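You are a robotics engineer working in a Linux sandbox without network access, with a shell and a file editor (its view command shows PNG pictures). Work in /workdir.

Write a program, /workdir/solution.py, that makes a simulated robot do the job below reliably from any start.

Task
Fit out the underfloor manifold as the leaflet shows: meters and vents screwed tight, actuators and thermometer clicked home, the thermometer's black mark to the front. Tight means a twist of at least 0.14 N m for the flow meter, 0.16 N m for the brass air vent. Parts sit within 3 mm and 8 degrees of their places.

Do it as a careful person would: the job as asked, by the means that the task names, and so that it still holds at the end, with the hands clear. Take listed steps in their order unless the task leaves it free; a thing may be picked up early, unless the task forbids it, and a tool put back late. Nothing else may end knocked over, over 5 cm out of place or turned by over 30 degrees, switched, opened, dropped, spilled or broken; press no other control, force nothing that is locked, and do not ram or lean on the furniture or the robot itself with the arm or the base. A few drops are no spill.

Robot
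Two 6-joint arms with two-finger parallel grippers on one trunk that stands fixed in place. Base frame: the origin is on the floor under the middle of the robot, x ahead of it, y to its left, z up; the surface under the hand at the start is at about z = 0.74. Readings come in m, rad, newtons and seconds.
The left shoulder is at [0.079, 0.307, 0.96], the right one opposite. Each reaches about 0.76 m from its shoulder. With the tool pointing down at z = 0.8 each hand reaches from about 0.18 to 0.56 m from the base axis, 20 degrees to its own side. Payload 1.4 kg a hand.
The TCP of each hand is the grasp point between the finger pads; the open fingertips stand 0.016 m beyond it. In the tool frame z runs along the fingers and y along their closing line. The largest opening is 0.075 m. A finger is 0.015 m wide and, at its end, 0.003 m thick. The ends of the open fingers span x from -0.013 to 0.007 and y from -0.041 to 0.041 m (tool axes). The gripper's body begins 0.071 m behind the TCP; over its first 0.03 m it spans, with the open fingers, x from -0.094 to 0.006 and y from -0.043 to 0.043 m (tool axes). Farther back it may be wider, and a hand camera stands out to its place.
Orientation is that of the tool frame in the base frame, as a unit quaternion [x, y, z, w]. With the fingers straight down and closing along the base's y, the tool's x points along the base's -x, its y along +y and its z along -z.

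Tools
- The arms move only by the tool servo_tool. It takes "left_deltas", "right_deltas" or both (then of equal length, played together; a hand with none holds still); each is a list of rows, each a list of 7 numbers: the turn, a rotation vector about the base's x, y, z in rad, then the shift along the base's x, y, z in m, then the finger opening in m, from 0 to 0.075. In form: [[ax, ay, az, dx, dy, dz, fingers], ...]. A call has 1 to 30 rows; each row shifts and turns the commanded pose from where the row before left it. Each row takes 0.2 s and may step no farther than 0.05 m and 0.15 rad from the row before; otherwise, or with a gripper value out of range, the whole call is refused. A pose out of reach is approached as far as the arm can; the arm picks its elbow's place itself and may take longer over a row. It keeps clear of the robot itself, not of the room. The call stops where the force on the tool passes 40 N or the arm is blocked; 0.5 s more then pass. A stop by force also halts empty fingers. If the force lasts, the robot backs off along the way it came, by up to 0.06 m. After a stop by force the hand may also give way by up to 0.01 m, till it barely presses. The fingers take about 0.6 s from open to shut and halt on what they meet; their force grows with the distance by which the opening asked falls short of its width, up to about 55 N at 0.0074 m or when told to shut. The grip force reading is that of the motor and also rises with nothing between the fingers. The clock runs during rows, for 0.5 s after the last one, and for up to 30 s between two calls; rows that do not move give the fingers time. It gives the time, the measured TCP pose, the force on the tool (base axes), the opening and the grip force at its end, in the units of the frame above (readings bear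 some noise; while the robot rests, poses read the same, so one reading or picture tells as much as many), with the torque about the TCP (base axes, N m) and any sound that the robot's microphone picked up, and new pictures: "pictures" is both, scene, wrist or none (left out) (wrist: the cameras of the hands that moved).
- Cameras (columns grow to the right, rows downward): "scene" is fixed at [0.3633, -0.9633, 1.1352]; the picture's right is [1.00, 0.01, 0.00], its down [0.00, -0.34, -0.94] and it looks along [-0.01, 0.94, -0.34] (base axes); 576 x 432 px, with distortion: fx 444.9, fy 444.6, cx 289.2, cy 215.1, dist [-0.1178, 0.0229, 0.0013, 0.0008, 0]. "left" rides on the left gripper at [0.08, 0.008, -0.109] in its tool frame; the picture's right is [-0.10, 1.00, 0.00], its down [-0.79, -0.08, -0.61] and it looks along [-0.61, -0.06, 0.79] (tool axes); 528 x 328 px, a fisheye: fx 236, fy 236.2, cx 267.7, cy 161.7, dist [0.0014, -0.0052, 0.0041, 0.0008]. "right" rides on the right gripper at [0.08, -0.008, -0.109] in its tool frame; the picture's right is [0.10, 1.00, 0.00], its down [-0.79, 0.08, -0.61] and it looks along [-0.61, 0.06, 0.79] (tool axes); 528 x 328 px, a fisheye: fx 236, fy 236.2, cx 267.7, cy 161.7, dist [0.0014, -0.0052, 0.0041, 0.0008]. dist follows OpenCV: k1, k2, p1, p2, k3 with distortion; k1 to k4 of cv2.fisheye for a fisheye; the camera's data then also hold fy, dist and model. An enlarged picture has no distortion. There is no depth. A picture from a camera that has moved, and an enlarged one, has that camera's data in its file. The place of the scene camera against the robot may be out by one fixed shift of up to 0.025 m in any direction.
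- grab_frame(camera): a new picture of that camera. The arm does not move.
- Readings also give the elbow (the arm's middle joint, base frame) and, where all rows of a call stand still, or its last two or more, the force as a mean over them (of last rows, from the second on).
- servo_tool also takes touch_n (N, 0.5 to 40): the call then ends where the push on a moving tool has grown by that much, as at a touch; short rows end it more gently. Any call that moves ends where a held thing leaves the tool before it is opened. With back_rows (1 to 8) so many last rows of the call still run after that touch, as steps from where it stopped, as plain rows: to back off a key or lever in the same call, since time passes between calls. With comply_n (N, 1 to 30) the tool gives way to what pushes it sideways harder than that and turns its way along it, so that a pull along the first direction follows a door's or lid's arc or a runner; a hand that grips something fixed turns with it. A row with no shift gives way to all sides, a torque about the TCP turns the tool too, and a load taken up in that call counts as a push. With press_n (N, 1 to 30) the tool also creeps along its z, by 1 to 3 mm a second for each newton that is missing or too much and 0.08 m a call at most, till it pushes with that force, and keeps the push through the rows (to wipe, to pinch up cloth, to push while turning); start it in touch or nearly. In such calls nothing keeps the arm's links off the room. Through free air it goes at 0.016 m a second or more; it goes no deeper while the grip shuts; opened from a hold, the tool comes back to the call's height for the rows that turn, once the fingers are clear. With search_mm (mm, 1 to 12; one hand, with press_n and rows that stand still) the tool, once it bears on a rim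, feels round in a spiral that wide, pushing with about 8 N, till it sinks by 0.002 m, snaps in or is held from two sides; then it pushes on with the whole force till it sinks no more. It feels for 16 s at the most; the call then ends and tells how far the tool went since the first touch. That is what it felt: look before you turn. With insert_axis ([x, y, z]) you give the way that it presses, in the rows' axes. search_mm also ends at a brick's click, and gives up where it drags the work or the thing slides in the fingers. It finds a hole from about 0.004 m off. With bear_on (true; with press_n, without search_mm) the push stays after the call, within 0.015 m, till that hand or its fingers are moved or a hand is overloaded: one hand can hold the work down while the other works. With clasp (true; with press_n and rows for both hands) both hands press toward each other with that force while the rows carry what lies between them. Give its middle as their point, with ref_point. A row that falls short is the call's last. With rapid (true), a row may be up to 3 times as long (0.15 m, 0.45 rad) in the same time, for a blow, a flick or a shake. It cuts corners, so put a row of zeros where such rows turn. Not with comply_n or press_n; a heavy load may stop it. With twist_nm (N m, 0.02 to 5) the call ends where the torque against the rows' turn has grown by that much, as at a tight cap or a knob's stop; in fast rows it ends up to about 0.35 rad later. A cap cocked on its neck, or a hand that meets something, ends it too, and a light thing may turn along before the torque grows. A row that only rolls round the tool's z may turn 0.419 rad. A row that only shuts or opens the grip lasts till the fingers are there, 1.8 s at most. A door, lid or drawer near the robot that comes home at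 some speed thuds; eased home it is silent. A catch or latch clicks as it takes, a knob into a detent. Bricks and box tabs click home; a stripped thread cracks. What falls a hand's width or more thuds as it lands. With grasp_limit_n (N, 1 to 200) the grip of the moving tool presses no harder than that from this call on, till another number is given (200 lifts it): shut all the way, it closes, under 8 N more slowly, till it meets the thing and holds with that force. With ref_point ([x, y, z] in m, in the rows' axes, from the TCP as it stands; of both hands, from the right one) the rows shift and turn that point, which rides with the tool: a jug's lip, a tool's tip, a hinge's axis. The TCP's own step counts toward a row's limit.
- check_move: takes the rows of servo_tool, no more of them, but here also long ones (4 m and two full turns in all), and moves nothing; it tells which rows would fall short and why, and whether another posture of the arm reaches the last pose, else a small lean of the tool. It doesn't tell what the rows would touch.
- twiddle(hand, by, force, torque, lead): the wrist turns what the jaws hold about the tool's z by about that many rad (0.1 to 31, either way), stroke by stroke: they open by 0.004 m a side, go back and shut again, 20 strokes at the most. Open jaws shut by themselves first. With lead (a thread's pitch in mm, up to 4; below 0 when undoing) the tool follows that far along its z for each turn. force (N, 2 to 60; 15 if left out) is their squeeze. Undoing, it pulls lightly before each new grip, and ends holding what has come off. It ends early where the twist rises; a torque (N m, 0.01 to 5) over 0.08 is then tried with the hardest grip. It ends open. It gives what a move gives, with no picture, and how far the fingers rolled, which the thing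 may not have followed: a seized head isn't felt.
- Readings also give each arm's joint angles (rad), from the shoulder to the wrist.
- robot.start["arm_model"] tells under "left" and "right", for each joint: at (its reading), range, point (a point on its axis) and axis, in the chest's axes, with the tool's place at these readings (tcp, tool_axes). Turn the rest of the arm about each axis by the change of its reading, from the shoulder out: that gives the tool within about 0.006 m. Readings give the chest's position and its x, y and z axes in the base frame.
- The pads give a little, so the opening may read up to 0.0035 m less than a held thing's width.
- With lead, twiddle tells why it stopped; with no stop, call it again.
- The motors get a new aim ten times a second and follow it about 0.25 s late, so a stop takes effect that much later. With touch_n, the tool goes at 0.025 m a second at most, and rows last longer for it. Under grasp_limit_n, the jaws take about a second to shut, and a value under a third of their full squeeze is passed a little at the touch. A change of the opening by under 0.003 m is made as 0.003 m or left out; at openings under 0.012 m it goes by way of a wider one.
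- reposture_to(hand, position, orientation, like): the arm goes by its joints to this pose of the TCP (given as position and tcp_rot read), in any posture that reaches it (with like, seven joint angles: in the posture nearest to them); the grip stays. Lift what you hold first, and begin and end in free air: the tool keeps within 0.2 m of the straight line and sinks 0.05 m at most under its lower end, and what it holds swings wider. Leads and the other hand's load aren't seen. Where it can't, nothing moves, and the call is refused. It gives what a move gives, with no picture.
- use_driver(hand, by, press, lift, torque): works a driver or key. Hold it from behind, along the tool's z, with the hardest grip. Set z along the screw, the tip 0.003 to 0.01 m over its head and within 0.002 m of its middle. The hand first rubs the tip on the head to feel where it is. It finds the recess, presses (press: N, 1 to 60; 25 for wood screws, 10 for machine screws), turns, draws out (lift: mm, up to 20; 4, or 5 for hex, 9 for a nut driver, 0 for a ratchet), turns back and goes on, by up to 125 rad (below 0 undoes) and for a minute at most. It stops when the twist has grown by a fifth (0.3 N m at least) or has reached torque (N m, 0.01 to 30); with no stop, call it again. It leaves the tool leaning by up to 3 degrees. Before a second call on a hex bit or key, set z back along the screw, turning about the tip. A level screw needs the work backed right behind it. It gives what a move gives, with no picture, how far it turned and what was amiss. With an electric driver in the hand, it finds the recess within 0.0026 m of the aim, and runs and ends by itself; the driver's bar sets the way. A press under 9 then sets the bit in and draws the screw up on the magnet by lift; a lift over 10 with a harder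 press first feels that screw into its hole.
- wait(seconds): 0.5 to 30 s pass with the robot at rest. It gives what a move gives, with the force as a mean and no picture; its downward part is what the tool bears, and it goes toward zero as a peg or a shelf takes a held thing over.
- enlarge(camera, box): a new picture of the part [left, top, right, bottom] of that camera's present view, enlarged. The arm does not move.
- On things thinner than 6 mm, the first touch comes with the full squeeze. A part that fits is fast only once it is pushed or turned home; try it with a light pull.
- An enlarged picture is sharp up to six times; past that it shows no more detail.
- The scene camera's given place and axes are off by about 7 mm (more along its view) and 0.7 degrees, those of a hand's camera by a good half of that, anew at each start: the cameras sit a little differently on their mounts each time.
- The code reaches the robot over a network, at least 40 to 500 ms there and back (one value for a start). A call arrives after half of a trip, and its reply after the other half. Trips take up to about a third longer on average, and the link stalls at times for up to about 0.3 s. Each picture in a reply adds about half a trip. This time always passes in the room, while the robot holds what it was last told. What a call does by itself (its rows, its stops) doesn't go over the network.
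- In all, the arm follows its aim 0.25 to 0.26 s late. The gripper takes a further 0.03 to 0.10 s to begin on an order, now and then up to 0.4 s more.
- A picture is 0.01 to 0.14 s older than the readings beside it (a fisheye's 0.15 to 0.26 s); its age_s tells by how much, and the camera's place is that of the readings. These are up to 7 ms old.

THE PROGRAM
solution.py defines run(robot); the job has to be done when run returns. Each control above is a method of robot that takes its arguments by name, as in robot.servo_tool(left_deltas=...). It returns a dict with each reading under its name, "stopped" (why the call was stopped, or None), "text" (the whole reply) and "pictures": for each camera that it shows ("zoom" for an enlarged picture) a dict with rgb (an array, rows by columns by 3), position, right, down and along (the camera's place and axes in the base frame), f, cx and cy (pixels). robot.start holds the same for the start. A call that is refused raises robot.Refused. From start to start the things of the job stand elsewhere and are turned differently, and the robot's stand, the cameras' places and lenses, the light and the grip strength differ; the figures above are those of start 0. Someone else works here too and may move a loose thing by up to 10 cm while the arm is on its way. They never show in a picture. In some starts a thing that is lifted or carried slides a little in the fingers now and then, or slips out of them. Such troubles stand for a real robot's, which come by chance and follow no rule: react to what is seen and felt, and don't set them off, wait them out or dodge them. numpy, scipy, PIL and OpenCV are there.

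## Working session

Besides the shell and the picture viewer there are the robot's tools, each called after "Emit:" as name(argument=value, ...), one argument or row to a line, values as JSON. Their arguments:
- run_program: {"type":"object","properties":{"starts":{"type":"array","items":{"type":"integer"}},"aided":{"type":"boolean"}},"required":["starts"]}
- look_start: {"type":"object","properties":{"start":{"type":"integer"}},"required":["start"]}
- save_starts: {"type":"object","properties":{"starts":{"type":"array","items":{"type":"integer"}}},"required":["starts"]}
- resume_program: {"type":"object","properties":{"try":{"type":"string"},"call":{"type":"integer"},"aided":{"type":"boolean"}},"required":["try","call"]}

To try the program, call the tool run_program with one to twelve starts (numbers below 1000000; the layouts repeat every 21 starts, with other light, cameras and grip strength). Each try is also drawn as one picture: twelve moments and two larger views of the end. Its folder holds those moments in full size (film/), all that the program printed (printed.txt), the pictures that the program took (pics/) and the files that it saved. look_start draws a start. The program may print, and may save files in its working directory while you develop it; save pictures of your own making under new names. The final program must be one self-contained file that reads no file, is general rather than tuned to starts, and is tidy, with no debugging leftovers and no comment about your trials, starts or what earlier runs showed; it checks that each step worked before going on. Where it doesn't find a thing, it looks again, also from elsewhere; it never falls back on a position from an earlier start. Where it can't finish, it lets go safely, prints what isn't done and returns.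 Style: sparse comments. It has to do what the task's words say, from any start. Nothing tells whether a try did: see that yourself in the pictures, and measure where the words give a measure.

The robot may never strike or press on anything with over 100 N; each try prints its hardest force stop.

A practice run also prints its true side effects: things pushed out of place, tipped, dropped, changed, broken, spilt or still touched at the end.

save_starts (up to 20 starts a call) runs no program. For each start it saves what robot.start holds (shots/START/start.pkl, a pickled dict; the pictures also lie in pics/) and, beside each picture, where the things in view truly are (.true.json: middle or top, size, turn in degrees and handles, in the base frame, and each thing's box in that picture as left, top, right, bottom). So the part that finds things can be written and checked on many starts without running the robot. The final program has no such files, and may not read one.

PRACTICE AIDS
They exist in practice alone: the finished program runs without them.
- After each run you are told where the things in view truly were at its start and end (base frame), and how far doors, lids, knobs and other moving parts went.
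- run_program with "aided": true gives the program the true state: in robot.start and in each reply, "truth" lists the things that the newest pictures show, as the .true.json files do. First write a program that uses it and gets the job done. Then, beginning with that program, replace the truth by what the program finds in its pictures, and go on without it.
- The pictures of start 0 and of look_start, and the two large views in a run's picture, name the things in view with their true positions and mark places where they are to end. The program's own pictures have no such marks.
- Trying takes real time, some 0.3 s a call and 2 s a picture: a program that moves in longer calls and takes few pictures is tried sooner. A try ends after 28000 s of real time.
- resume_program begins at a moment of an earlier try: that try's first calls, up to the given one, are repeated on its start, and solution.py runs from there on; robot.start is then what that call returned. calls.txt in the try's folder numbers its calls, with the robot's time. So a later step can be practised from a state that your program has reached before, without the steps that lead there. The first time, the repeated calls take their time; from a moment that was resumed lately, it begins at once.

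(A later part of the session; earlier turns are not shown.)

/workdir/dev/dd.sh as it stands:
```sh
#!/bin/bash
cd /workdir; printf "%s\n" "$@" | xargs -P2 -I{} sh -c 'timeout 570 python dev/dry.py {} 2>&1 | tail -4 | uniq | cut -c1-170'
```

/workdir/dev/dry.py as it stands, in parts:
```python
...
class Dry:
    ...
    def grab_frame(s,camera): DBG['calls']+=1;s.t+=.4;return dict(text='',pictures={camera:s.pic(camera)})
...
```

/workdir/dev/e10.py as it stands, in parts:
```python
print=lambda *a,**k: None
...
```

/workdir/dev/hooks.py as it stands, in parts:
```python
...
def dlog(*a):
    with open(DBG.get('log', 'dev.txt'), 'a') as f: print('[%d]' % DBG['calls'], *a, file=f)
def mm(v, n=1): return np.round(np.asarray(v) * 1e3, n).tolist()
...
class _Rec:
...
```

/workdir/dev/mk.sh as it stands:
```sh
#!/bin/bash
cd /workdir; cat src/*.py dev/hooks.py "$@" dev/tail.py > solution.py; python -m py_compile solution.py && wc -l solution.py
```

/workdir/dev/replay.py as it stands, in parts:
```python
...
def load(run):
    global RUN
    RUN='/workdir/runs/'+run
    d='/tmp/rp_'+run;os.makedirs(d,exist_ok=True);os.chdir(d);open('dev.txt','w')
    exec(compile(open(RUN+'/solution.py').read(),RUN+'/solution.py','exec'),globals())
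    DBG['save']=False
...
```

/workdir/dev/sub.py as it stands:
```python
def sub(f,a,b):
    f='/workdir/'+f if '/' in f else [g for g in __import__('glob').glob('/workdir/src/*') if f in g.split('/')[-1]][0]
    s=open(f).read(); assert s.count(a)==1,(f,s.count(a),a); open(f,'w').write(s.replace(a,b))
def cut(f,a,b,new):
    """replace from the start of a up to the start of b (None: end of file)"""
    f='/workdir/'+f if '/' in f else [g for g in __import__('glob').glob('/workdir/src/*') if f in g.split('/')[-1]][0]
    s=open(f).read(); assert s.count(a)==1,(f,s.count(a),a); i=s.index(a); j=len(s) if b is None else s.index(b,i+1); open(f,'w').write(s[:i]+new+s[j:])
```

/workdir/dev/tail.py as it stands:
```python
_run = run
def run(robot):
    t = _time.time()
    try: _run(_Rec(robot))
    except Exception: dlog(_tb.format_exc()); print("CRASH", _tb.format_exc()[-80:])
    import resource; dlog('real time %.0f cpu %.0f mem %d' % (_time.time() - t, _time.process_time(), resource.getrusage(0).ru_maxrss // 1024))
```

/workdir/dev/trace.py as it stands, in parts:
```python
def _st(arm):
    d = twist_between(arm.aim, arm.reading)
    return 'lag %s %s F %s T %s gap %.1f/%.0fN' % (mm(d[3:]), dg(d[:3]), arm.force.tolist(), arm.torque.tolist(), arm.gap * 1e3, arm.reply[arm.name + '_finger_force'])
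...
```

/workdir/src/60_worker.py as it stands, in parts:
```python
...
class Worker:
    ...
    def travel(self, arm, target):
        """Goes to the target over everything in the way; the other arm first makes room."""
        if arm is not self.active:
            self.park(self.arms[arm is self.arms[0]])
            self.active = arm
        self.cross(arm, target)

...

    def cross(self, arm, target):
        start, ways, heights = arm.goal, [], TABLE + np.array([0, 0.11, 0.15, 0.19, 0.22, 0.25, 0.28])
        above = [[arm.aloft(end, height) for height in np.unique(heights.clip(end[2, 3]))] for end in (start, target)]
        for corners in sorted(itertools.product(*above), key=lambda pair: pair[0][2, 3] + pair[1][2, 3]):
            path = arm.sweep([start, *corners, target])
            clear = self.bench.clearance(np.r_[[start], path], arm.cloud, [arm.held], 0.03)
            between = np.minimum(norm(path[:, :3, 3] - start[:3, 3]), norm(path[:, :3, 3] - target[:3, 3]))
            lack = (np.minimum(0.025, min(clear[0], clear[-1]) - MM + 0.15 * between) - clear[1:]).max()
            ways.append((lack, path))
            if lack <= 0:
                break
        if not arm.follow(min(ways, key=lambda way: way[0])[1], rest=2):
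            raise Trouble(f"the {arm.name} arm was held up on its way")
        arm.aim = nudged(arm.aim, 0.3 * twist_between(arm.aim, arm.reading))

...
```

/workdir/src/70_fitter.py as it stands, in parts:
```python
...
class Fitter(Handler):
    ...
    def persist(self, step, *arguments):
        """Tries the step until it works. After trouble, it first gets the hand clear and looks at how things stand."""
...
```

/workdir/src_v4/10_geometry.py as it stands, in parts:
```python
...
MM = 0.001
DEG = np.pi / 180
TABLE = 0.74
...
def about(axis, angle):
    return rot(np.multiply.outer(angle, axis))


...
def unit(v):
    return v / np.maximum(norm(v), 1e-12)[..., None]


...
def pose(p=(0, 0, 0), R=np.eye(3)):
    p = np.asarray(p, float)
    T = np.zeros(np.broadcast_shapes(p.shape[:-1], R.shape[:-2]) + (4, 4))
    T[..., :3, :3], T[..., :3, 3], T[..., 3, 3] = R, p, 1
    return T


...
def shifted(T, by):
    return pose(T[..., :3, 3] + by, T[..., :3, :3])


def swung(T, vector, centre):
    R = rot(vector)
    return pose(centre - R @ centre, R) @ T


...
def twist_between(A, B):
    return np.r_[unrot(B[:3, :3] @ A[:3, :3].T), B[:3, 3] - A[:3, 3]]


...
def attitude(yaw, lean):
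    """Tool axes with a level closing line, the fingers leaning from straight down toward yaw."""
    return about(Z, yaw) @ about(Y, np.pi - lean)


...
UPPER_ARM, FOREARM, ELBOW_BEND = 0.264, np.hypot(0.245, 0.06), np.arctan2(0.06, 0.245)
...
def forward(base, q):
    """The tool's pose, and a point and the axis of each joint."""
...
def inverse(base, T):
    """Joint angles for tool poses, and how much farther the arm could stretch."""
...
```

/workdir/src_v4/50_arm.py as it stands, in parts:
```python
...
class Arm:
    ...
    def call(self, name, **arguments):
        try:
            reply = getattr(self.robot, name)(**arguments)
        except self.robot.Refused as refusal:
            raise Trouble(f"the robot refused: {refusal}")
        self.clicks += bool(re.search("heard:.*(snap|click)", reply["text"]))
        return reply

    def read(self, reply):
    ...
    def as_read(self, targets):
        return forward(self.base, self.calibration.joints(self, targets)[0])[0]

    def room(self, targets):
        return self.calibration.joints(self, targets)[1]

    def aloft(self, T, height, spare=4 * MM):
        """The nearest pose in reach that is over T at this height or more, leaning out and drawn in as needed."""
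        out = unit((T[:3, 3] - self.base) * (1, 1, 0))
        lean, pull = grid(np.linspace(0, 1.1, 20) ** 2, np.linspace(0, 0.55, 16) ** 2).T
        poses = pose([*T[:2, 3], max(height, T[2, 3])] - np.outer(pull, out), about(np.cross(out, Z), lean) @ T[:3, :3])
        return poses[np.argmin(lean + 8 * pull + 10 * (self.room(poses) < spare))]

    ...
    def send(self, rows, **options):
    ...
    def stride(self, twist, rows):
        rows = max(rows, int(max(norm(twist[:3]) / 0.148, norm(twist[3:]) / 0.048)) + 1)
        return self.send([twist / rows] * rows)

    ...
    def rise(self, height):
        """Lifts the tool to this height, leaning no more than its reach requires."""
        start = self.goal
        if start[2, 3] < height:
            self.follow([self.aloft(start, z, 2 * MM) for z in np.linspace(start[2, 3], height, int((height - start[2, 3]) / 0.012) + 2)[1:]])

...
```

```bash
cd /workdir && cat > dev/elb.py <<'EOF'
import pickle,numpy as np,sys,glob
out=[]
for p in sorted(sum([glob.glob('/workdir/runs/%s_*/log.pkl'%r) for r in sys.argv[1:]],[])):
    f=open(p,'rb');i=0;m=(9,0,'')
    while 1:
        try: n,k,r=pickle.load(f)
        except Exception: break
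        if n=='servo_tool':
            for a in ('left','right'):
                if a+'_joint angles' in r: m=min(m,(r[a+'_joint angles'][3],i,a[0]))
        i+=1
    out.append((m,p.split('/')[3]))
print(' '.join('%s:%.2f@%d%s'%(p.replace('start',''),*m) for m,p in sorted(out)[:16]),'median',np.median([m[0] for m,p in out]))
EOF
python dev/elb.py 019 020 022 024 027 029; cat > /tmp/a.py <<'EOF'
import pickle,numpy as np,sys,cv2
exec(open('src/10_geometry.py').read())
f=open('runs/029_start2/log.pkl','rb');i=0
while i<270:
    n,k,r=pickle.load(f)
    if i>250 and n=='servo_tool':
        a=r['right_joint angles'];q=np.array([a[0],a[1],a[3],a[4],-(a[5]-np.pi/2),a[6]]);T=forward(np.array([.06,-.3,.96]),q)[0]
        print(i,len(k['right_deltas']),a[3],((T[:3,3]-r['right_position'])*1e3).round(1))
    i+=1
EOF
python /tmp/a.py; sed -n 1,66p src/40_calibration.py | cut -c1-200
```

```text
029_2:0.04@283r 029_0:0.27@179r 029_7:0.27@261r 024_3:0.30@2531r 029_5:0.34@234r 027_63:0.35@1411r 024_7:0.37@669r 027_64:0.40@1265r 022_40:0.43@1450r 022_38:0.44@548l 022_56:0.44@1339r 027_66:0.45@1301r 022_55:0.46@637l 027_59:0.47@650l 027_60:0.49@545l 022_39:0.50@524l median 0.46399999999999997
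251 16 1.522 [-0.1  0.1 -0.4]
252 2 1.52 [-0.5  0.1 -0.6]
253 2 1.529 [ 0.1 -0.5 -0.2]
254 2 1.548 [-0.2  0.1 -0.2]
255 2 1.552 [-0.5  0.7 -0.9]
256 2 1.559 [-0.2  0.2 -0.1]
257 2 1.566 [0.3 0.1 0.5]
258 2 1.574 [ 0.1 -0.1  0.1]
259 2 1.581 [-0.2  0.3 -0.3]
260 2 1.583 [-0.3 -0.3  0. ]
261 30 1.391 [0.4 0.3 0.2]
262 30 1.14 [ 0.   0.4 -0.2]
263 30 0.813 [0.2 0.4 0.5]
264 30 0.422 [ 0.4 -0.1  0.8]
265 30 0.407 [-0.2  0.  -0.3]
266 30 0.237 [-0.1 -0.1  0.2]
267 11 0.187 [-0.1  0.5 -0.5]
268 6 0.047 [-0.   0.4 -0.8]
269 9 0.171 [ 0.1 -0.4 -0.4]


# ---------------------------------------------------------------- self-calibration

class Calibration:
    """Kalman filter over the errors of both arms and their cameras, and the manifold's place on the table."""

    OFFSET, SAG, BASE, MOUNT, PLAY, DRIFT = (slice(*s) for s in ((0, 6), (6, 9), (9, 15), (15, 21), (21, 27), (27, 30)))
    SIGMA = np.r_[0.014, 0.012, 0.012, 0.05, 0.04, 0.045, 0.0005, 0.001, 0.002, 0.003, 0.004, 0.001, [1.5 * MM] * 3,
                  [0.005] * 3, [4 * MM] * 3, 0.0015, 0.002, 0.003, 0.003, 0.002, 0.002, [0.5 * MM] * 3]
    START = {"left": 0, "right": 30}
    HOME_SHIFT = jacobian(np.array([0, 0.0864, 1.8147, 1.2405, 0, 0]))[3:]

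    def __init__(self):
        self.state = np.zeros(63)
        self.covariance = np.diag(np.r_[self.SIGMA, self.SIGMA, 0.05, 0.05, 0.2] ** 2)
        for hand in self.START:
            self.of(hand)[self.SAG] = 0.001, 0.0012, 0.004
            self.of(hand)[self.BASE][1], self.of(hand)[self.OFFSET][1] = -0.011, -0.004

    def of(self, hand):
        return self.state[self.START[hand]:][:30]

    @property
    def manifold(self):
        x, y, yaw = self.state[60:]
        return pose((x, y, TABLE), about(Z, yaw))

    def move_manifold(self, where, shift, turn):
        self.state[60:] = where[0, 3], where[1, 3], heading(where[:3, 0])
        self.covariance[60:, 60:] += np.diag([shift, shift, turn]) ** 2

    def forget_play(self, hand, change):
        keep = np.ones(63)
        keep[self.START[hand]:][21:30] = np.exp(-np.r_[np.abs(change) / 0.2, [norm(change) / 0.6] * 3])
        fresh = np.r_[self.SIGMA, self.SIGMA, 0, 0, 0] ** 2 * (1 - keep ** 2)
        self.covariance = self.covariance * np.outer(keep, keep) + np.diag(fresh)

    @staticmethod
    def gravity(q):
        """The torque of the arm's own weight on its three pitch joints."""
        upper, fore, wrist = np.moveaxis(np.cumsum(q[..., 1:4], -1), -1, 0)
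        third = np.sin(wrist) * (1.09 + 0.55 * np.cos(q[..., 4]))
        second = third + 4.95 * np.sin(fore - ELBOW_BEND)
        return np.stack([second + 8.4 * np.sin(upper), second, third], -1)

    def offset_errors(self, offsets, q):
        """The joints' offsets, trimmed as far as may be so that they do not shift the tool in the home posture."""
        trim = np.linalg.inv(jacobian(q) + 1e-9 * np.eye(6))[..., 3:] @ self.HOME_SHIFT @ offsets
        return offsets - trim / np.maximum(1, np.abs(trim).max(-1, keepdims=True) / 0.155)

    def joint_errors(self, arm, q):
        s = self.of(arm.name)
        errors = self.offset_errors(s[self.OFFSET], q) + s[self.PLAY] + arm.lash
        errors[..., 1:4] += s[self.SAG] * self.gravity(q)
        return errors

    def base_error(self, arm):
        s = self.of(arm.name)
        return shifted(swung(np.eye(4), s[self.BASE][:3], arm.base), s[self.BASE][3:] + s[self.DRIFT])

    def error(self, arm):
        """Takes the tool's pose as it is read to its true pose."""
        true = self.base_error(arm) @ forward(arm.base, arm.q + self.joint_errors(arm, arm.q))[0]
        return true @ inv(forward(arm.base, arm.q)[0])
```

```bash
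cd /workdir && python - <<'EOF'
exec(open('dev/sub.py').read())
sub('50_','''    @property
    def cloud(self):''','''    def unlock(self):
        """Bends an elbow that has gone past straight the right way again."""
        if self.q[2] < ELBOW_BEND + 0.03:
            self.rise(TABLE + 0.2)
            target = self.as_read(self.aloft(self.tool, 0, 0.012))
            q = inverse(self.base, target)[0].tolist()
            self.read(self.call("reposture_to", hand=self.name, position=target[:3, 3].tolist(),
                                orientation=Rotation.from_matrix(target[:3, :3]).as_quat().tolist(),
                                like=[-self.side * q[0], q[1], 0, q[2], q[3], self.side * q[4] + np.pi / 2, -self.side * q[5]]))
            self.aim = self.reading

    @property
    def cloud(self):''')
sub('60_','''    def cross(self, arm, target):
''','''    def cross(self, arm, target):
        arm.unlock()
''')
EOF
cat > dev/e11.py <<'EOF'

def _work(F):
    F.persist(F.look_round); b = F.bench
    for arm, roll, lean, z in ((F.arms[0], -90, 62, .80), (F.arms[1], 0, 30, .92), (F.arms[0], 0, 35, .83), (F.arms[0], 90, 74, .80)):
        az = 10 * DEG * arm.side; u = about(Z, az) @ X
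        T = pose(arm.base * (1, 1, 0) + z * Z + np.outer(np.arange(.8, .4, -.001), u), attitude(az, lean * DEG) @ about(Z, roll * DEG))
        T = T[np.argmax(arm.room(T) > 4 * MM)]
        arm.opening = 0; F.travel(arm, T); dlog('* at', arm.q.round(2))
        for k in range(12):
            arm.stride(np.r_[0, 0, 0, u * 1.5 * MM], 2); arm.stride(np.r_[0, 0, 0, -Z * 2 * MM * (-1) ** k], 2)
            if arm.q[2] < .2: break
        arm.stride(np.r_[0, 0, 0, -u * 3 * MM], 2)
        dlog('* pushed', k, arm.q.round(2), _st(arm))
        t = arm.reply['time_s']; arm.unlock(); dlog('* unlocked', arm.q.round(2), mm(arm.tool[:3, 3], 0), arm.reply['time_s'] - t)
        arm.send([np.zeros(6)] * 2); dlog('* still', _st(arm))
        F.travel(arm, arm.berth); dlog('* berth', _st(arm))
Fitter.work = _work
EOF
dev/mk.sh dev/trace.py dev/e11.py
```

```text
2495 solution.py
```

Emit:
run_program(
  starts=[2],
  aided=true,
)

```text
start 2: the program ran to its end; ended at 283 s after 189 calls; force stops 0; side effects: none; picture: runs/030_start2/film.png
truly, at the start (base frame, m): underfloor manifold middle [0.572, 0.009, 0.8], turned -91.0 degrees; red locking collar middle [0.346, -0.181, 0.749], turned 156.0 degrees; red locking collar middle [0.343, 0.079, 0.749], turned -13.0 degrees; red locking collar middle [0.356, -0.064, 0.749], turned 64.0 degrees; grey adapter ring middle [0.586, -0.414, 0.747], turned 112.0 degrees; grey adapter ring middle [0.414, -0.119, 0.747], turned 101.0 degrees; grey adapter ring middle [0.407, 0.056, 0.747], turned 130.0 degrees; grey adapter ring middle [0.414, -0.479, 0.747], turned 92.0 degrees; flow meter middle [0.409, 0.416, 0.787], turned -96.0 degrees; flow meter middle [0.468, 0.41, 0.787], turned -96.0 degrees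; flow meter middle [0.403, 0.361, 0.787], turned -96.0 degrees; flow meter middle [0.463, 0.355, 0.787], turned -96.0 degrees; brass air vent middle [0.403, 0.303, 0.784], turned -96.0 degrees; brass air vent middle [0.472, 0.296, 0.784], turned -96.0 degrees; dial thermometer middle [0.545, 0.367, 0.761], turned -96.0 degrees; white actuator middle [0.569, -0.271, 0.759], turned 82.0 degrees
truly, at the end (base frame, m): underfloor manifold middle [0.572, 0.009, 0.8], turned -91.0 degrees; red locking collar middle [0.769, 0.235, 0.749], turned 177.0 degrees; red locking collar middle [0.346, -0.181, 0.749], turned 156.0 degrees; red locking collar middle [0.343, 0.079, 0.749], turned -13.0 degrees; red locking collar middle [0.356, -0.064, 0.749], turned 64.0 degrees; grey adapter ring middle [0.586, -0.414, 0.747], turned 112.0 degrees; grey adapter ring middle [0.414, -0.119, 0.747], turned 101.0 degrees; grey adapter ring middle [0.407, 0.056, 0.747], turned 130.0 degrees; grey adapter ring middle [0.414, -0.479, 0.747], turned 92.0 degrees; flow meter middle [0.409, 0.416, 0.787], turned -96.0 degrees; flow meter middle [0.468, 0.41, 0.787], turned -96.0 degrees; flow meter middle [0.403, 0.361, 0.787], turned -96.0 degrees; flow meter middle [0.463, 0.355, 0.787], turned -96.0 degrees; brass air vent middle [0.403, 0.303, 0.784], turned -96.0 degrees; brass air vent middle [0.472, 0.296, 0.784], turned -96.0 degrees; dial thermometer middle [0.545, 0.367, 0.761], turned -96.0 degrees
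Not done: flow meter, flow meter, flow meter, flow meter, air vent, air vent, locking collar, locking collar, locking collar, locking collar, thermometer, adapter ring, adapter ring, adapter ring, adapter ring, actuator, actuator, actuator, actuator.
```

```bash
cd /workdir && grep -ah -E "\* (at|pushed|unl|still|berth)|TROUBLE|  ! |Error" runs/030_start2/dev.txt | sed 's/\.0\([],)]\)/\1/g; s/, /,/g; s/  */ /g; s/ F \[.*//' | cut -c1-190 | uniq -f1
```

```text
[78] * at [-0.11 1.54 0.47 0.05 -0.03 -1.51]
[103] * pushed 11 [-0.11 1.55 0.46 0.07 -0.03 -1.51] lag [-17.2,5.2,-6.5] [0.6,1.3,0.3]
[103] * unlocked [-0.11 1.55 0.46 0.07 -0.03 -1.51] [786,-426,793] 0.0
[104] * still lag [-16.3,5.3,-5.2] [0.6,0.9,0.3]
[105] * berth lag [-10,-0.1,0.8] [-0.4,0.5,0.2]
[106] * at [ 0.17 0.98 0.65 0.97 0.01 -0.04]
[131] * pushed 11 [ 0.17 1.11 0.42 1.07 0.01 -0.04] lag [-6.6,-2.6,-8.2] [-0.4,0.7,-0.1]
[131] * unlocked [ 0.17 1.11 0.42 1.07 0.01 -0.04] [632,400,913] 0.0
[132] * still lag [-5.5,-2.3,-7.9] [-0.3,0.4,-0.1]
[133] * berth lag [-2.5,0.6,-2.9] [0.6,-0.3,0.1]
[134] * at [-0.18 1.16 0.69 0.7 0.02 0.01]
[159] * pushed 11 [-0.18 1.29 0.43 0.84 0.02 0.02] lag [-18.6,4,-4.8] [0.3,2,0.1]
[159] * unlocked [-0.18 1.29 0.43 0.84 0.02 0.02] [667,-407,826] 0.0
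[160] * still lag [-13.2,2.8,-4.8] [0,0.5,0.1]
[161] * berth lag [-7.1,1.1,-0.8] [-0.5,-0.1,-0.4]
[162] * at [-0.26 1.54 0.67 -0.35 0.09 1.56]
[187] * pushed 11 [-0.25 1.65 0.46 -0.24 0.09 1.56] lag [-13.3,4.5,-8.4] [0.1,1.2,-0]
[187] * unlocked [-0.25 1.65 0.46 -0.24 0.09 1.56] [799,-429,792] 0.0
[188] * still lag [-13,4.4,-6.2] [-0,0.8,-0]
[189] * berth lag [-6,1.9,-0.1] [0.1,-0.6,-0.2]
```

```bash
cd /workdir && sed -n 266,272p runs/029_start2/calls.txt; cat > dev/e11.py <<'EOF'

_init = _Rec.__init__
def _init2(s, robot):
    robot.start['pictures'] = {c: robot.grab_frame(camera=c)['pictures'][c] for c in ('left', 'right', 'scene')}
    _init(s, robot)
_Rec.__init__ = _init2
def _work(F):
    arm = F.arms[0]; arm.opening = 0; F.active = arm
    dlog('* at', arm.q.round(2), mm(arm.tool[:3, 3], 0))
    t = arm.reply['time_s']; arm.unlock(); dlog('* unlocked', arm.q.round(2), mm(arm.tool[:3, 3], 0), arm.reply['time_s'] - t)
    arm.send([np.zeros(6)] * 2); dlog('* still', _st(arm))
    F.travel(arm, arm.berth); dlog('* berth', _st(arm))
    for s in F.seats: s.done = True
Fitter.work = _work
EOF
dev/mk.sh dev/trace.py dev/e11.py
```

```text
266 480.6 s servo_tool
267 483.9 s servo_tool
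268 486.1 s servo_tool
269 488.9 s servo_tool
270 489.3 s grab_frame
271 492.0 s servo_tool
272 493.5 s servo_tool
2492 solution.py
```

Emit:
resume_program(
  try="runs/029_start2",
  call=268,
  aided=true,
)

```text
start 2: the program ran to its end; ended at 504 s after 9 calls; force stops 0; side effects: none; picture: runs/031_start2/film.png
truly, at the start (base frame, m): underfloor manifold middle [0.572, 0.009, 0.8], turned -91.0 degrees; red locking collar middle [0.346, -0.181, 0.749], turned 156.0 degrees; red locking collar middle [0.343, 0.079, 0.749], turned -13.0 degrees; red locking collar middle [0.356, -0.064, 0.749], turned 64.0 degrees; grey adapter ring middle [0.586, -0.414, 0.747], turned 112.0 degrees; grey adapter ring middle [0.414, -0.119, 0.747], turned 101.0 degrees; grey adapter ring middle [0.407, 0.056, 0.747], turned 130.0 degrees; grey adapter ring middle [0.414, -0.479, 0.747], turned 92.0 degrees; flow meter middle [0.409, 0.416, 0.787], turned -96.0 degrees; flow meter middle [0.468, 0.41, 0.787], turned -96.0 degrees; flow meter middle [0.403, 0.361, 0.787], turned -96.0 degrees; flow meter middle [0.463, 0.355, 0.787], turned -96.0 degrees; brass air vent middle [0.403, 0.303, 0.784], turned -96.0 degrees; brass air vent middle [0.472, 0.296, 0.784], turned -96.0 degrees; dial thermometer middle [0.545, 0.367, 0.761], turned -96.0 degrees; white actuator middle [0.569, -0.271, 0.759], turned 82.0 degrees
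truly, at the end (base frame, m): underfloor manifold middle [0.619, 0.015, 0.8], turned -77.0 degrees; red locking collar middle [0.769, 0.235, 0.749], turned 177.0 degrees; grey adapter ring middle [0.798, -0.454, 0.747], turned 114.0 degrees; grey adapter ring middle [0.414, -0.119, 0.747], turned 101.0 degrees; grey adapter ring middle [0.414, -0.479, 0.747], turned 92.0 degrees; flow meter middle [0.409, 0.416, 0.787], turned -96.0 degrees; flow meter middle [0.468, 0.41, 0.787], turned -96.0 degrees; flow meter middle [0.403, 0.361, 0.787], turned -96.0 degrees; flow meter middle [0.463, 0.355, 0.787], turned -96.0 degrees; brass air vent middle [0.403, 0.303, 0.784], turned -96.0 degrees; brass air vent middle [0.472, 0.296, 0.784], turned -96.0 degrees; dial thermometer middle [0.545, 0.367, 0.761], turned -96.0 degrees; white actuator middle [0.569, -0.271, 0.759], turned 82.0 degrees; white actuator middle [0.485, -0.319, 0.765], turned -114.0 degrees; white actuator middle [0.408, -0.384, 0.765], turned -129.0 degrees; drilled block middle [0.478, 0.354, 0.751], turned -96.0 degrees
CRASH s held up on its way")
<run_path>.Trouble: the right arm was held up on its way
```

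```bash
cd /workdir && grep -ah -E "\* (at|pushed|unl|still|berth)|TROUBLE|  ! |Error" runs/031*/dev.txt | sed 's/\.0\([],)]\)/\1/g; s/, /,/g; s/  */ /g; s/ F \[.*//' | cut -c1-260 | uniq -f1
```

```text
[0] * at [-0.14 1.74 0.05 0.49 -0.05 -1.5 ] [754,-451,758]
[1] ! servo_tool stopped=None ['right hand out of reach,approached as far as the arm can: row 16 (row 16: joint 3 at its end (1 is at the shoulder); short by 0.007 m and 0.017 rad)']
[2] * unlocked [-0.14 1.46 0.04 0.69 -0.05 -1.5 ] [759,-450,925] 7.599999999999966
[3] * still lag [-0.2,0.1,-0.1] [0.1,0.1,-0]
[6] ! servo_tool stopped=stopped in row 24 (right hand): the arm was blocked; the commanded pose is now the measured one []
[6] * TROUBLE the right arm was held up on its way
 F.travel(arm,arm.berth); dlog('* berth',_st(arm))
```

```bash
cd /workdir && cat > /tmp/a.py <<'EOF'
import pickle,numpy as np,sys,cv2,glob
f=open(sorted(glob.glob('runs/03*_start2/log.pkl'))[-1],'rb');i=0
while i<int(sys.argv[1]):
    n,k,r=pickle.load(f)
    print(i,n,{a:np.round(b,3).tolist() for a,b in k.items() if a!='hand'} if n=='reposture_to' else '',r['right_position'],r['right_joint angles'],r['stopped'],r['time_s'])
    if n=='reposture_to': print([l for l in r['text'].split('\n') if not l.startswith(('left_','right_','chest'))])
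    i+=1
EOF
python /tmp/a.py 4; python - <<'EOF'
import pickle
s=pickle.load(open('/workdir/shots/2/start.pkl','rb'));m=s['arm_model']['right']
print([j['range'] for j in (m['joints'] if 'joints' in m else [])] or m)
EOF
```

```text
0 start  [0.7562, -0.4515, 0.7622] [-0.141, 1.744, 0.0, 0.047, 0.494, 1.618, -1.504] None 486.1
1 servo_tool  [0.7563, -0.4509, 0.9295] [-0.141, 1.44, 0.0, 0.052, 0.717, 1.618, -1.504] None 492.2
2 reposture_to {'position': [0.756, -0.451, 0.93], 'orientation': [-0.547, 0.69, -0.362, 0.306], 'like': [-0.14, 1.148, 0.0, 0.684, 0.324, 1.621, -1.507]} [0.7605, -0.4505, 0.9294] [-0.14, 1.457, 0.0, 0.035, 0.693, 1.618, -1.504] None 493.7
['time_s: 493.7']
3 servo_tool  [0.7603, -0.4504, 0.9293] [-0.14, 1.457, 0.0, 0.035, 0.695, 1.618, -1.503] None 495.1
{'at': [0.29077, 0.24539, 0.0, 1.52402, 1.36659, 1.56242, 0.28309], 'range': [[-2.58309, 3.01942], [-1.53589, 2.05949], [0.0, 0.0], [0.03491, 3.05433], [-1.53589, 1.53589], [0.03491, 3.10669], [-2.05949, 2.05949]], 'point': [[0.06, -0.3, -0.0409], [0.0792, -0.2942, 0.0], [0.0792, -0.2942, 0.0], [0.1406, -0.2759, 0.2561], [0.382, -0.2036, 0.2666], [0.4203, -0.1922, 0.1928], [0.3825, -0.2032, 0.1573]], 'axis': [[0.0, 0.0, 1.0], [-0.2866, 0.958, 0.0], [0.0, 0.0, 0.0], [-0.2866, 0.958, 0.0], [-0.2866, 0.958, 0.0], [-0.958, -0.2866, -0.0056], [0.003, 0.0096, -1.0]], 'slides': [False, False, False, False, False, False, False], 'tcp': [0.3389, -0.2023, 0.0262], 'tool_axes': [[-1.0, -0.0076, -0.0031], [-0.0076, 0.9999, 0.0096], [0.003, 0.0096, -1.0]]}
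```

```bash
cd /workdir && python - <<'EOF'
exec(open('dev/sub.py').read())
sub('50_','target = self.as_read(self.aloft(self.tool, 0, 0.012))','target = self.aloft(self.reading, TABLE + 0.25, 0.06)')
EOF
dev/mk.sh dev/trace.py dev/e11.py
```

```text
2492 solution.py
```

Emit:
resume_program(
  try="runs/029_start2",
  call=268,
  aided=true,
)

```text
start 2: the program ran to its end; ended at 506 s after 8 calls; force stops 0; side effects: none; picture: runs/032_start2/film.png
truly, at the start (base frame, m): underfloor manifold middle [0.572, 0.009, 0.8], turned -91.0 degrees; red locking collar middle [0.346, -0.181, 0.749], turned 156.0 degrees; red locking collar middle [0.343, 0.079, 0.749], turned -13.0 degrees; red locking collar middle [0.356, -0.064, 0.749], turned 64.0 degrees; grey adapter ring middle [0.586, -0.414, 0.747], turned 112.0 degrees; grey adapter ring middle [0.414, -0.119, 0.747], turned 101.0 degrees; grey adapter ring middle [0.407, 0.056, 0.747], turned 130.0 degrees; grey adapter ring middle [0.414, -0.479, 0.747], turned 92.0 degrees; flow meter middle [0.409, 0.416, 0.787], turned -96.0 degrees; flow meter middle [0.468, 0.41, 0.787], turned -96.0 degrees; flow meter middle [0.403, 0.361, 0.787], turned -96.0 degrees; flow meter middle [0.463, 0.355, 0.787], turned -96.0 degrees; brass air vent middle [0.403, 0.303, 0.784], turned -96.0 degrees; brass air vent middle [0.472, 0.296, 0.784], turned -96.0 degrees; dial thermometer middle [0.545, 0.367, 0.761], turned -96.0 degrees; white actuator middle [0.569, -0.271, 0.759], turned 82.0 degrees
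truly, at the end (base frame, m): underfloor manifold middle [0.619, 0.015, 0.8], turned -77.0 degrees; red locking collar middle [0.769, 0.235, 0.749], turned 177.0 degrees; red locking collar middle [0.346, -0.181, 0.749], turned 156.0 degrees; red locking collar middle [0.343, 0.079, 0.749], turned -13.0 degrees; red locking collar middle [0.356, -0.064, 0.749], turned 64.0 degrees; grey adapter ring middle [0.798, -0.454, 0.747], turned 114.0 degrees; grey adapter ring middle [0.414, -0.119, 0.747], turned 101.0 degrees; grey adapter ring middle [0.407, 0.056, 0.747], turned 130.0 degrees; grey adapter ring middle [0.414, -0.479, 0.747], turned 92.0 degrees; flow meter middle [0.409, 0.416, 0.787], turned -96.0 degrees; flow meter middle [0.468, 0.41, 0.787], turned -96.0 degrees; flow meter middle [0.403, 0.361, 0.787], turned -96.0 degrees; flow meter middle [0.463, 0.355, 0.787], turned -96.0 degrees; brass air vent middle [0.403, 0.303, 0.784], turned -96.0 degrees; brass air vent middle [0.472, 0.296, 0.784], turned -96.0 degrees; dial thermometer middle [0.545, 0.367, 0.761], turned -96.0 degrees
CRASH s held up on its way")
<run_path>.Trouble: the right arm was held up on its way
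```

```bash
cd /workdir && grep -ah -E "\* (at|pushed|unl|still|berth)|TROUBLE|  ! |Error" runs/032*/dev.txt | sed 's/\.0\([],)]\)/\1/g; s/, /,/g; s/  */ /g; s/ F \[.*//' | cut -c1-260 | uniq -f1; python /tmp/a.py 3 | tail -2
```

```text
[0] * at [-0.14 1.74 0.05 0.49 -0.05 -1.5 ] [754,-451,758]
[1] ! servo_tool stopped=None ['right hand out of reach,approached as far as the arm can: row 16 (row 16: joint 3 at its end (1 is at the shoulder); short by 0.007 m and 0.017 rad)']
[2] * unlocked [-0.11 1.28 0.04 0.95 -0.07 -1.49] [723,-431,993] 8.799999999999955
[3] ! servo_tool stopped=stopped in row 2 (right hand): the arm was blocked; the commanded pose is now the measured one []
[3] * still lag [0,0,0] [0,0,0]
[5] ! servo_tool stopped=stopped in row 24 (right hand): the arm was blocked; the commanded pose is now the measured one []
[5] * TROUBLE the right arm was held up on its way
 F.travel(arm,arm.berth); dlog('* berth',_st(arm))
2 reposture_to {'position': [0.46, -0.387, 0.99], 'orientation': [-0.554, 0.7, -0.344, 0.291], 'like': [-0.062, -0.139, 0.0, 2.303, 0.048, 1.681, -1.457]} [0.7237, -0.4307, 0.9965] [-0.112, 1.283, 0.0, 0.042, 0.949, 1.644, -1.489] None 494.9
['time_s: 494.9']
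```

```bash
cd /workdir && python - <<'EOF'
s=open('dev/e11.py').read()
i=s.index("    t = arm.reply"); j=s.index("    arm.send([np.zeros")
s=s[:i]+'''    arm.rise(TABLE + .2); dlog('* at', arm.q.round(2))
    def out():
        p = forward(arm.base, arm.q)[1]; return unit(p[3] - p[1])
    for rows, d in [(2, 1)] * 6 + [(10, 5), (10, -3), (20, 10), (10, -3), (30, 20), (10, -3), (1, 20), (10, -3), (30, 40), (10, -3)]:
        r = arm.stride(np.r_[0, 0, 0, out() * d * MM], rows)
        dlog('* pushed', rows, d, r, arm.q[1:4].round(2), mm((arm.aim - arm.reading)[:3, 3] @ out()))
        if arm.q[2] > .3: break
    arm.stride(np.r_[0, 0, 0, out() * -.03], 10); dlog('* unl', arm.q.round(2))
'''+s[j:]
open('dev/e12.py','w').write(s)
EOF
dev/mk.sh dev/trace.py dev/e12.py
```

```text
2499 solution.py
```

Emit:
resume_program(
  try="runs/029_start2",
  call=268,
  aided=true,
)

```text
start 2: the program ran to its end; ended at 532 s after 24 calls; force stops 0; side effects: none; picture: runs/033_start2/film.png
truly, at the start (base frame, m): underfloor manifold middle [0.572, 0.009, 0.8], turned -91.0 degrees; red locking collar middle [0.346, -0.181, 0.749], turned 156.0 degrees; red locking collar middle [0.343, 0.079, 0.749], turned -13.0 degrees; red locking collar middle [0.356, -0.064, 0.749], turned 64.0 degrees; grey adapter ring middle [0.586, -0.414, 0.747], turned 112.0 degrees; grey adapter ring middle [0.414, -0.119, 0.747], turned 101.0 degrees; grey adapter ring middle [0.407, 0.056, 0.747], turned 130.0 degrees; grey adapter ring middle [0.414, -0.479, 0.747], turned 92.0 degrees; flow meter middle [0.409, 0.416, 0.787], turned -96.0 degrees; flow meter middle [0.468, 0.41, 0.787], turned -96.0 degrees; flow meter middle [0.403, 0.361, 0.787],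 turned -96.0 degrees; flow meter middle [0.463, 0.355, 0.787], turned -96.0 degrees; brass air vent middle [0.403, 0.303, 0.784], turned -96.0 degrees; brass air vent middle [0.472, 0.296, 0.784], turned -96.0 degrees; dial thermometer middle [0.545, 0.367, 0.761], turned -96.0 degrees; white actuator middle [0.569, -0.271, 0.759], turned 82.0 degrees
truly, at the end (base frame, m): underfloor manifold middle [0.619, 0.015, 0.8], turned -77.0 degrees; red locking collar middle [0.769, 0.235, 0.749], turned 177.0 degrees; red locking collar middle [0.346, -0.181, 0.749], turned 156.0 degrees; red locking collar middle [0.343, 0.079, 0.749], turned -13.0 degrees; red locking collar middle [0.356, -0.064, 0.749], turned 64.0 degrees; grey adapter ring middle [0.798, -0.454, 0.747], turned 114.0 degrees; grey adapter ring middle [0.414, -0.119, 0.747], turned 101.0 degrees; grey adapter ring middle [0.407, 0.056, 0.747], turned 130.0 degrees; grey adapter ring middle [0.414, -0.479, 0.747], turned 92.0 degrees; flow meter middle [0.409, 0.416, 0.787], turned -96.0 degrees; flow meter middle [0.468, 0.41, 0.787], turned -96.0 degrees; flow meter middle [0.403, 0.361, 0.787], turned -96.0 degrees; flow meter middle [0.463, 0.355, 0.787], turned -96.0 degrees; brass air vent middle [0.403, 0.303, 0.784], turned -96.0 degrees; brass air vent middle [0.472, 0.296, 0.784], turned -96.0 degrees; dial thermometer middle [0.545, 0.367, 0.761], turned -96.0 degrees
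CRASH }")
<run_path>.Trouble: the robot refused: it found no way there; nothing moved
```

```bash
cd /workdir && grep -ah -E "\* (at|pushed|unl|still|berth)|TROUBLE|  ! |Error" runs/033*/dev.txt | sed 's/\.0\([],)]\)/\1/g; s/, /,/g; s/  */ /g; s/ F \[.*//; s/right hand out of reach,approached as far as the arm can//' | cut -c1-160 | uniq -f1
```

```text
[0] * at [-0.14 1.74 0.05 0.49 -0.05 -1.5 ] [754,-451,758]
[1] ! servo_tool stopped=None [': row 16 (row 16: joint 3 at its end (1 is at the shoulder); short by 0.007 m and 0.017 rad)']
[1] * at [-0.14 1.44 0.05 0.72 -0.05 -1.5 ]
[2] * pushed 2 1 True [1.44 0.05 0.72] 1.0
[3] * pushed 2 1 True [1.42 0.09 0.71] 4.4
[4] * pushed 2 1 True [1.39 0.15 0.68] 4.6
[5] * pushed 2 1 True [1.38 0.17 0.68] 5.9
[6] * pushed 2 1 True [1.38 0.17 0.67] 6.6
[7] * pushed 2 1 True [1.38 0.17 0.67] 7.6
[8] ! servo_tool stopped=None [': row 6 (row 6: the arm is stretched; short by 0.003 m and 0.0 rad)']
[8] * pushed 10 5 False [1.37 0.2 0.66] 0.0
[9] * pushed 10 -3 True [1.43 0.05 0.71] -6.0
[10] * pushed 20 10 True [1.37 0.22 0.64] 6.1
[11] * pushed 10 -3 True [1.41 0.09 0.68] -1.6
[12] ! servo_tool stopped=None [': row 9 (row 9: the arm is stretched; short by 0.003 m and 0.0 rad)']
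[12] * pushed 30 20 False [1.4 0.13 0.64] 0.0
[13] * pushed 10 -3 True [1.45 0.04 0.71] 3.4
[14] ! servo_tool stopped=None [': row 1 (row 1: the arm is stretched; short by 0.016 m and 0.0 rad)']
[14] * pushed 1 20 False [1.41 0.13 0.68] 0.0
[15] * pushed 10 -3 True [1.45 0.04 0.7 ] -6.9
[16] ! servo_tool stopped=None [': row 5 (row 5: the arm is stretched; short by 0.003 m and 0.0 rad)']
[16] * pushed 30 40 False [1.41 0.14 0.67] 0.0
[17] * pushed 10 -3 True [1.45 0.04 0.71] -4.5
[18] ! servo_tool stopped=None [': row 2 (row 2: joint 3 at its end (1 is at the shoulder); short by 0.006 m and 0.0 rad)']
[18] * unl [-0.14 1.44 0.07 0.7 -0.05 -1.51]
[19] * still lag [0.4,-0.2,2.6] [-0.1,-0.5,-0.1]
[20] * TROUBLE the robot refused: it found no way there; nothing moved
 F.travel(arm,arm.berth); dlog('* berth',_st(arm))
```

```bash
cd /workdir && python - <<'EOF'
exec(open('dev/sub.py').read())
cut('50_','    def unlock(self):','    @property\n    def cloud','''    def unlock(self):
        """Brings back an elbow that has gone past straight, by tipping the hand down with the arm raised and stretched."""
        for _ in range(3):
            if self.q[2] < ELBOW_BEND + 0.03:
                q = np.tile(self.q, (5, 1))
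                q[1:, 1:4] = (1, 0.15, q[0, 3]), (1, ELBOW_BEND, 0.2), (1, ELBOW_BEND, 0.9), (0.7, 0.8, 0.9)
                poses = forward(self.base, np.vstack([np.linspace(a, b, 15) for a, b in zip(q, q[1:])]))[0]
                self.send([twist_between(a, b) for a, b in zip([self.aim, *poses], poses)])

''')
EOF
dev/mk.sh dev/trace.py dev/e11.py
```

```text
2490 solution.py
```

Emit:
resume_program(
  try="runs/029_start2",
  call=268,
  aided=true,
)

```text
start 2: the program ran to its end; ended at 576 s after 17 calls; force stops 0; side effects: none; picture: runs/034_start2/film.png
truly, at the start (base frame, m): underfloor manifold middle [0.572, 0.009, 0.8], turned -91.0 degrees; red locking collar middle [0.346, -0.181, 0.749], turned 156.0 degrees; red locking collar middle [0.343, 0.079, 0.749], turned -13.0 degrees; red locking collar middle [0.356, -0.064, 0.749], turned 64.0 degrees; grey adapter ring middle [0.586, -0.414, 0.747], turned 112.0 degrees; grey adapter ring middle [0.414, -0.119, 0.747], turned 101.0 degrees; grey adapter ring middle [0.407, 0.056, 0.747], turned 130.0 degrees; grey adapter ring middle [0.414, -0.479, 0.747], turned 92.0 degrees; flow meter middle [0.409, 0.416, 0.787], turned -96.0 degrees; flow meter middle [0.468, 0.41, 0.787], turned -96.0 degrees; flow meter middle [0.403, 0.361, 0.787], turned -96.0 degrees; flow meter middle [0.463, 0.355, 0.787], turned -96.0 degrees; brass air vent middle [0.403, 0.303, 0.784], turned -96.0 degrees; brass air vent middle [0.472, 0.296, 0.784], turned -96.0 degrees; dial thermometer middle [0.545, 0.367, 0.761], turned -96.0 degrees; white actuator middle [0.569, -0.271, 0.759], turned 82.0 degrees
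truly, at the end (base frame, m): underfloor manifold middle [0.619, 0.015, 0.8], turned -77.0 degrees; red locking collar middle [0.769, 0.235, 0.749], turned 177.0 degrees; red locking collar middle [0.346, -0.181, 0.749], turned 156.0 degrees; red locking collar middle [0.343, 0.079, 0.749], turned -13.0 degrees; red locking collar middle [0.356, -0.064, 0.749], turned 64.0 degrees; grey adapter ring middle [0.798, -0.454, 0.747], turned 114.0 degrees; grey adapter ring middle [0.414, -0.119, 0.747], turned 101.0 degrees; grey adapter ring middle [0.407, 0.056, 0.747], turned 130.0 degrees; grey adapter ring middle [0.414, -0.479, 0.747], turned 92.0 degrees; flow meter middle [0.409, 0.416, 0.787], turned -96.0 degrees; flow meter middle [0.468, 0.41, 0.787], turned -96.0 degrees; flow meter middle [0.403, 0.361, 0.787], turned -96.0 degrees; flow meter middle [0.463, 0.355, 0.787], turned -96.0 degrees; brass air vent middle [0.403, 0.303, 0.784], turned -96.0 degrees; brass air vent middle [0.472, 0.296, 0.784], turned -96.0 degrees; dial thermometer middle [0.545, 0.367, 0.761], turned -96.0 degrees
The manifold is fitted out.
```

```bash
cd /workdir && grep -ah -E "\* (at|pushed|unl|still|berth)|TROUBLE|  ! |Error" runs/034*/dev.txt | sed 's/\.0\([],)]\)/\1/g; s/, /,/g; s/  */ /g; s/ F \[.*//; s/right hand out of reach,approached as far as the arm can//' | cut -c1-160 | uniq -f1; python /tmp/a.py 5
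```

```text
[0] * at [-0.14 1.74 0.05 0.49 -0.05 -1.5 ] [754,-451,758]
[4] ! servo_tool stopped=None [': row 24 (row 24: joint 3 at its end (1 is at the shoulder); short by 0.008 m and 0.017 rad)']
[6] * unlocked [-0.14 1.08 0.05 1.34 -0.05 -1.5 ] [640,-436,1053] 42.60000000000002
[7] * still lag [5.3,-1.8,-7.2] [0.7,4,-0.2]
[11] ! servo_tool stopped=None [': row 24 (row 24: joint 3 at its end (1 is at the shoulder); short by 0.008 m and 0.017 rad)']
[14] * berth lag [-2.3,-1.4,1.4] [-0.3,0.1,0.2]
0 start  [0.7562, -0.4515, 0.7622] [-0.141, 1.744, 0.0, 0.047, 0.494, 1.618, -1.504] None 486.1
1 servo_tool  [0.736, -0.4485, 1.2557] [-0.143, 1.087, 0.0, 0.059, 0.337, 1.614, -1.503] None 495.0
2 servo_tool  [0.6413, -0.4348, 1.0483] [-0.141, 1.089, 0.0, 0.051, 1.344, 1.62, -1.499] None 502.0
3 servo_tool  [0.7379, -0.4491, 1.249] [-0.143, 1.096, 0.0, 0.058, 0.346, 1.614, -1.499] None 509.1
4 servo_tool  [0.6753, -0.4408, 1.0808] [-0.143, 1.08, 0.0, 0.066, 1.141, 1.618, -1.501] None 514.9
```

```bash
cd /workdir && python - <<'EOF'
exec(open('dev/sub.py').read())
cut('50_','    def unlock(self):','    @property\n    def cloud','''    def unlock(self):
        """Brings back an elbow that has gone past straight, by tipping the hand down with the arm raised and stretched."""
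        if self.q[2] > ELBOW_BEND + 0.03:
            return
        poses = forward(self.base, np.linspace(self.q, [self.q[0], 1, 0.15, 0, *self.q[4:]], 25))[0]
        self.send([twist_between(a, b) for a, b in zip(poses, poses[1:])])
        for _ in range(25):
            if self.q[2] < ELBOW_BEND + 0.1 and self.q[3] < 1.3:
                _, points, axes = forward(self.base, self.q)
                tipped = swung(self.reading, 0.1 * axes[3] * (self.q[2] > 0.12), points[3])
                self.stride(twist_between(self.reading, shifted(tipped, MM * unit(points[3] - points[1]))), 3)

''')
EOF
cat dev/e11.py > dev/e12.py; echo "
_wrap(Arm, 'stride', after=lambda r, arm, *a: '* pushed %s %s' % (r, arm.q[1:4].round(2)))" >> dev/e12.py; dev/mk.sh dev/trace.py dev/e12.py
```

```text
2495 solution.py
```

Emit:
resume_program(
  try="runs/029_start2",
  call=268,
  aided=true,
)

```text
start 2: the program ran to its end; ended at 513 s after 14 calls; force stops 0; side effects: none; picture: runs/035_start2/film.png
truly, at the start (base frame, m): underfloor manifold middle [0.572, 0.009, 0.8], turned -91.0 degrees; red locking collar middle [0.346, -0.181, 0.749], turned 156.0 degrees; red locking collar middle [0.343, 0.079, 0.749], turned -13.0 degrees; red locking collar middle [0.356, -0.064, 0.749], turned 64.0 degrees; grey adapter ring middle [0.586, -0.414, 0.747], turned 112.0 degrees; grey adapter ring middle [0.414, -0.119, 0.747], turned 101.0 degrees; grey adapter ring middle [0.407, 0.056, 0.747], turned 130.0 degrees; grey adapter ring middle [0.414, -0.479, 0.747], turned 92.0 degrees; flow meter middle [0.409, 0.416, 0.787], turned -96.0 degrees; flow meter middle [0.468, 0.41, 0.787], turned -96.0 degrees; flow meter middle [0.403, 0.361, 0.787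], turned -96.0 degrees; flow meter middle [0.463, 0.355, 0.787], turned -96.0 degrees; brass air vent middle [0.403, 0.303, 0.784], turned -96.0 degrees; brass air vent middle [0.472, 0.296, 0.784], turned -96.0 degrees; dial thermometer middle [0.545, 0.367, 0.761], turned -96.0 degrees; white actuator middle [0.569, -0.271, 0.759], turned 82.0 degrees
truly, at the end (base frame, m): underfloor manifold middle [0.619, 0.015, 0.8], turned -77.0 degrees; red locking collar middle [0.769, 0.235, 0.749], turned 177.0 degrees; red locking collar middle [0.346, -0.181, 0.749], turned 156.0 degrees; red locking collar middle [0.343, 0.079, 0.749], turned -13.0 degrees; red locking collar middle [0.356, -0.064, 0.749], turned 64.0 degrees; grey adapter ring middle [0.798, -0.454, 0.747], turned 114.0 degrees; grey adapter ring middle [0.414, -0.119, 0.747], turned 101.0 degrees; grey adapter ring middle [0.407, 0.056, 0.747], turned 130.0 degrees; grey adapter ring middle [0.414, -0.479, 0.747], turned 92.0 degrees; flow meter middle [0.409, 0.416, 0.787], turned -96.0 degrees; flow meter middle [0.468, 0.41, 0.787], turned -96.0 degrees; flow meter middle [0.403, 0.361, 0.787], turned -96.0 degrees; flow meter middle [0.463, 0.355, 0.787], turned -96.0 degrees; brass air vent middle [0.403, 0.303, 0.784], turned -96.0 degrees; brass air vent middle [0.472, 0.296, 0.784], turned -96.0 degrees; dial thermometer middle [0.545, 0.367, 0.761], turned -96.0 degrees
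The manifold is fitted out.
```

```bash
cd /workdir && grep -ah -E "\* (at|pushed|unl|still|berth)|TROUBLE|  ! |Error" runs/035*/dev.txt | sed 's/\.0\([],)]\)/\1/g; s/, /,/g; s/  */ /g; s/ F \[.*//; s/right hand out of reach,approached as far as the arm can//' | cut -c1-110 | uniq -f1 | head -50
```

```text
[0] * at [-0.14 1.74 0.05 0.49 -0.05 -1.5 ] [754,-451,758]
[2] * pushed True [1.06 0.05 0.1 ]
[3] * pushed True [1.04 0.07 0.09]
[4] * pushed True [1.03 0.09 0.07]
[5] * pushed True [1.01 0.13 0.06]
[6] * pushed True [0.97 0.2 0.08]
[7] * pushed True [0.95 0.24 0.16]
[8] ! servo_tool stopped=None [': row 1 (row 1: the arm is stretched; short by 0.006 m and 0.035 rad)']
[8] * pushed False [0.96 0.24 0.17]
[9] * pushed True [0.91 0.35 0.21]
[9] * unlocked [-0.14 0.91 0.35 0.21 -0.04 -1.5 ] [725,-448,1274] 19.399999999999977
[10] * still lag [-0.8,0.1,-2.9] [0,0.2,-0.1]
[11] * berth lag [-0.8,-1,-0.4] [-0.2,0.1,0.5]
```

```bash
cd /workdir && dev/mk.sh dev/trace.py && dev/dd.sh 1 4 9 14
```

```text
2479 solution.py
4 done 19 sim 1840 calls 1255 cpu 74 {'put_down': 4, 'TROUBLE': 0, 'LIMIT': 0}
1 done 19 sim 1904 calls 1310 cpu 91 {'put_down': 7, 'TROUBLE': 0, 'LIMIT': 0}
14 done 19 sim 1858 calls 1277 cpu 59 {'put_down': 4, 'TROUBLE': 0, 'LIMIT': 0}
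9 done 19 sim 1980 calls 1378 cpu 77 {'put_down': 8, 'TROUBLE': 0, 'LIMIT': 0}
```

```bash
cd /workdir && for d in runs/024_*; do echo $d $(tail -1 $d/printed.txt | cut -c1-150); grep -a -B12 "no way to get at" $d/dev.txt | grep -a "stock.*+ [a-z]" | sed 's/.*+ //; s/\.0//g' | uniq | tail -3 | tr '\n' ' '; echo; done; cat dev/t10.py | cut -c1-250
```

```text
runs/024_start12 failed [3, 5, 9]

runs/024_start16 failed [3, 9, 10, 18]

runs/024_start3 failed [9]

runs/024_start7 failed [3, 9, 10, 14, 18]

__name__='x';exec(open('/workdir/dev/dry.py').read())
F=world(9);R=Dry(F);b=F.bench;DBG['log']='/tmp/x.txt';DBG['calls']=0
b.move(b.manifold,shifted(b.manifold.pose,F.HANDY-b.manifold.pose[:3,3]));P=F.planner
for sh in (THERMOMETER,ACTUATOR):
  t=Body(sh,np.eye(4));b.parts=[t]
  for p in ((.3,-.3),(.409,-.288),(.577,-.365)):
    t.pose=shifted(sh.resting(np.pi,0),np.r_[p,TABLE]);st=P.costs(t,P.source(t));o=P.options(F.arms[0],t,P.source(t));k=np.isfinite(o[0])
    print(sh.name,p,'leans',sorted(set(np.round(np.degrees(np.arcsin(-o[1][k,2,0]))).astype(int).tolist())),[mm(s[:2],0) for s in P.spots(t)])
    for tilt in (90,100,105,110,120,130):
        c=[[np.round(min((st+P.costs(t,Place(likenesses(sh,shifted(sh.resting(tilt*DEG,y),s+up*Z)[None])))).min() for y in np.arange(8)*45*DEG),1).item() for s in P.spots(t)] for up in(0,.006)]
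        print('   ',tilt,c)
```

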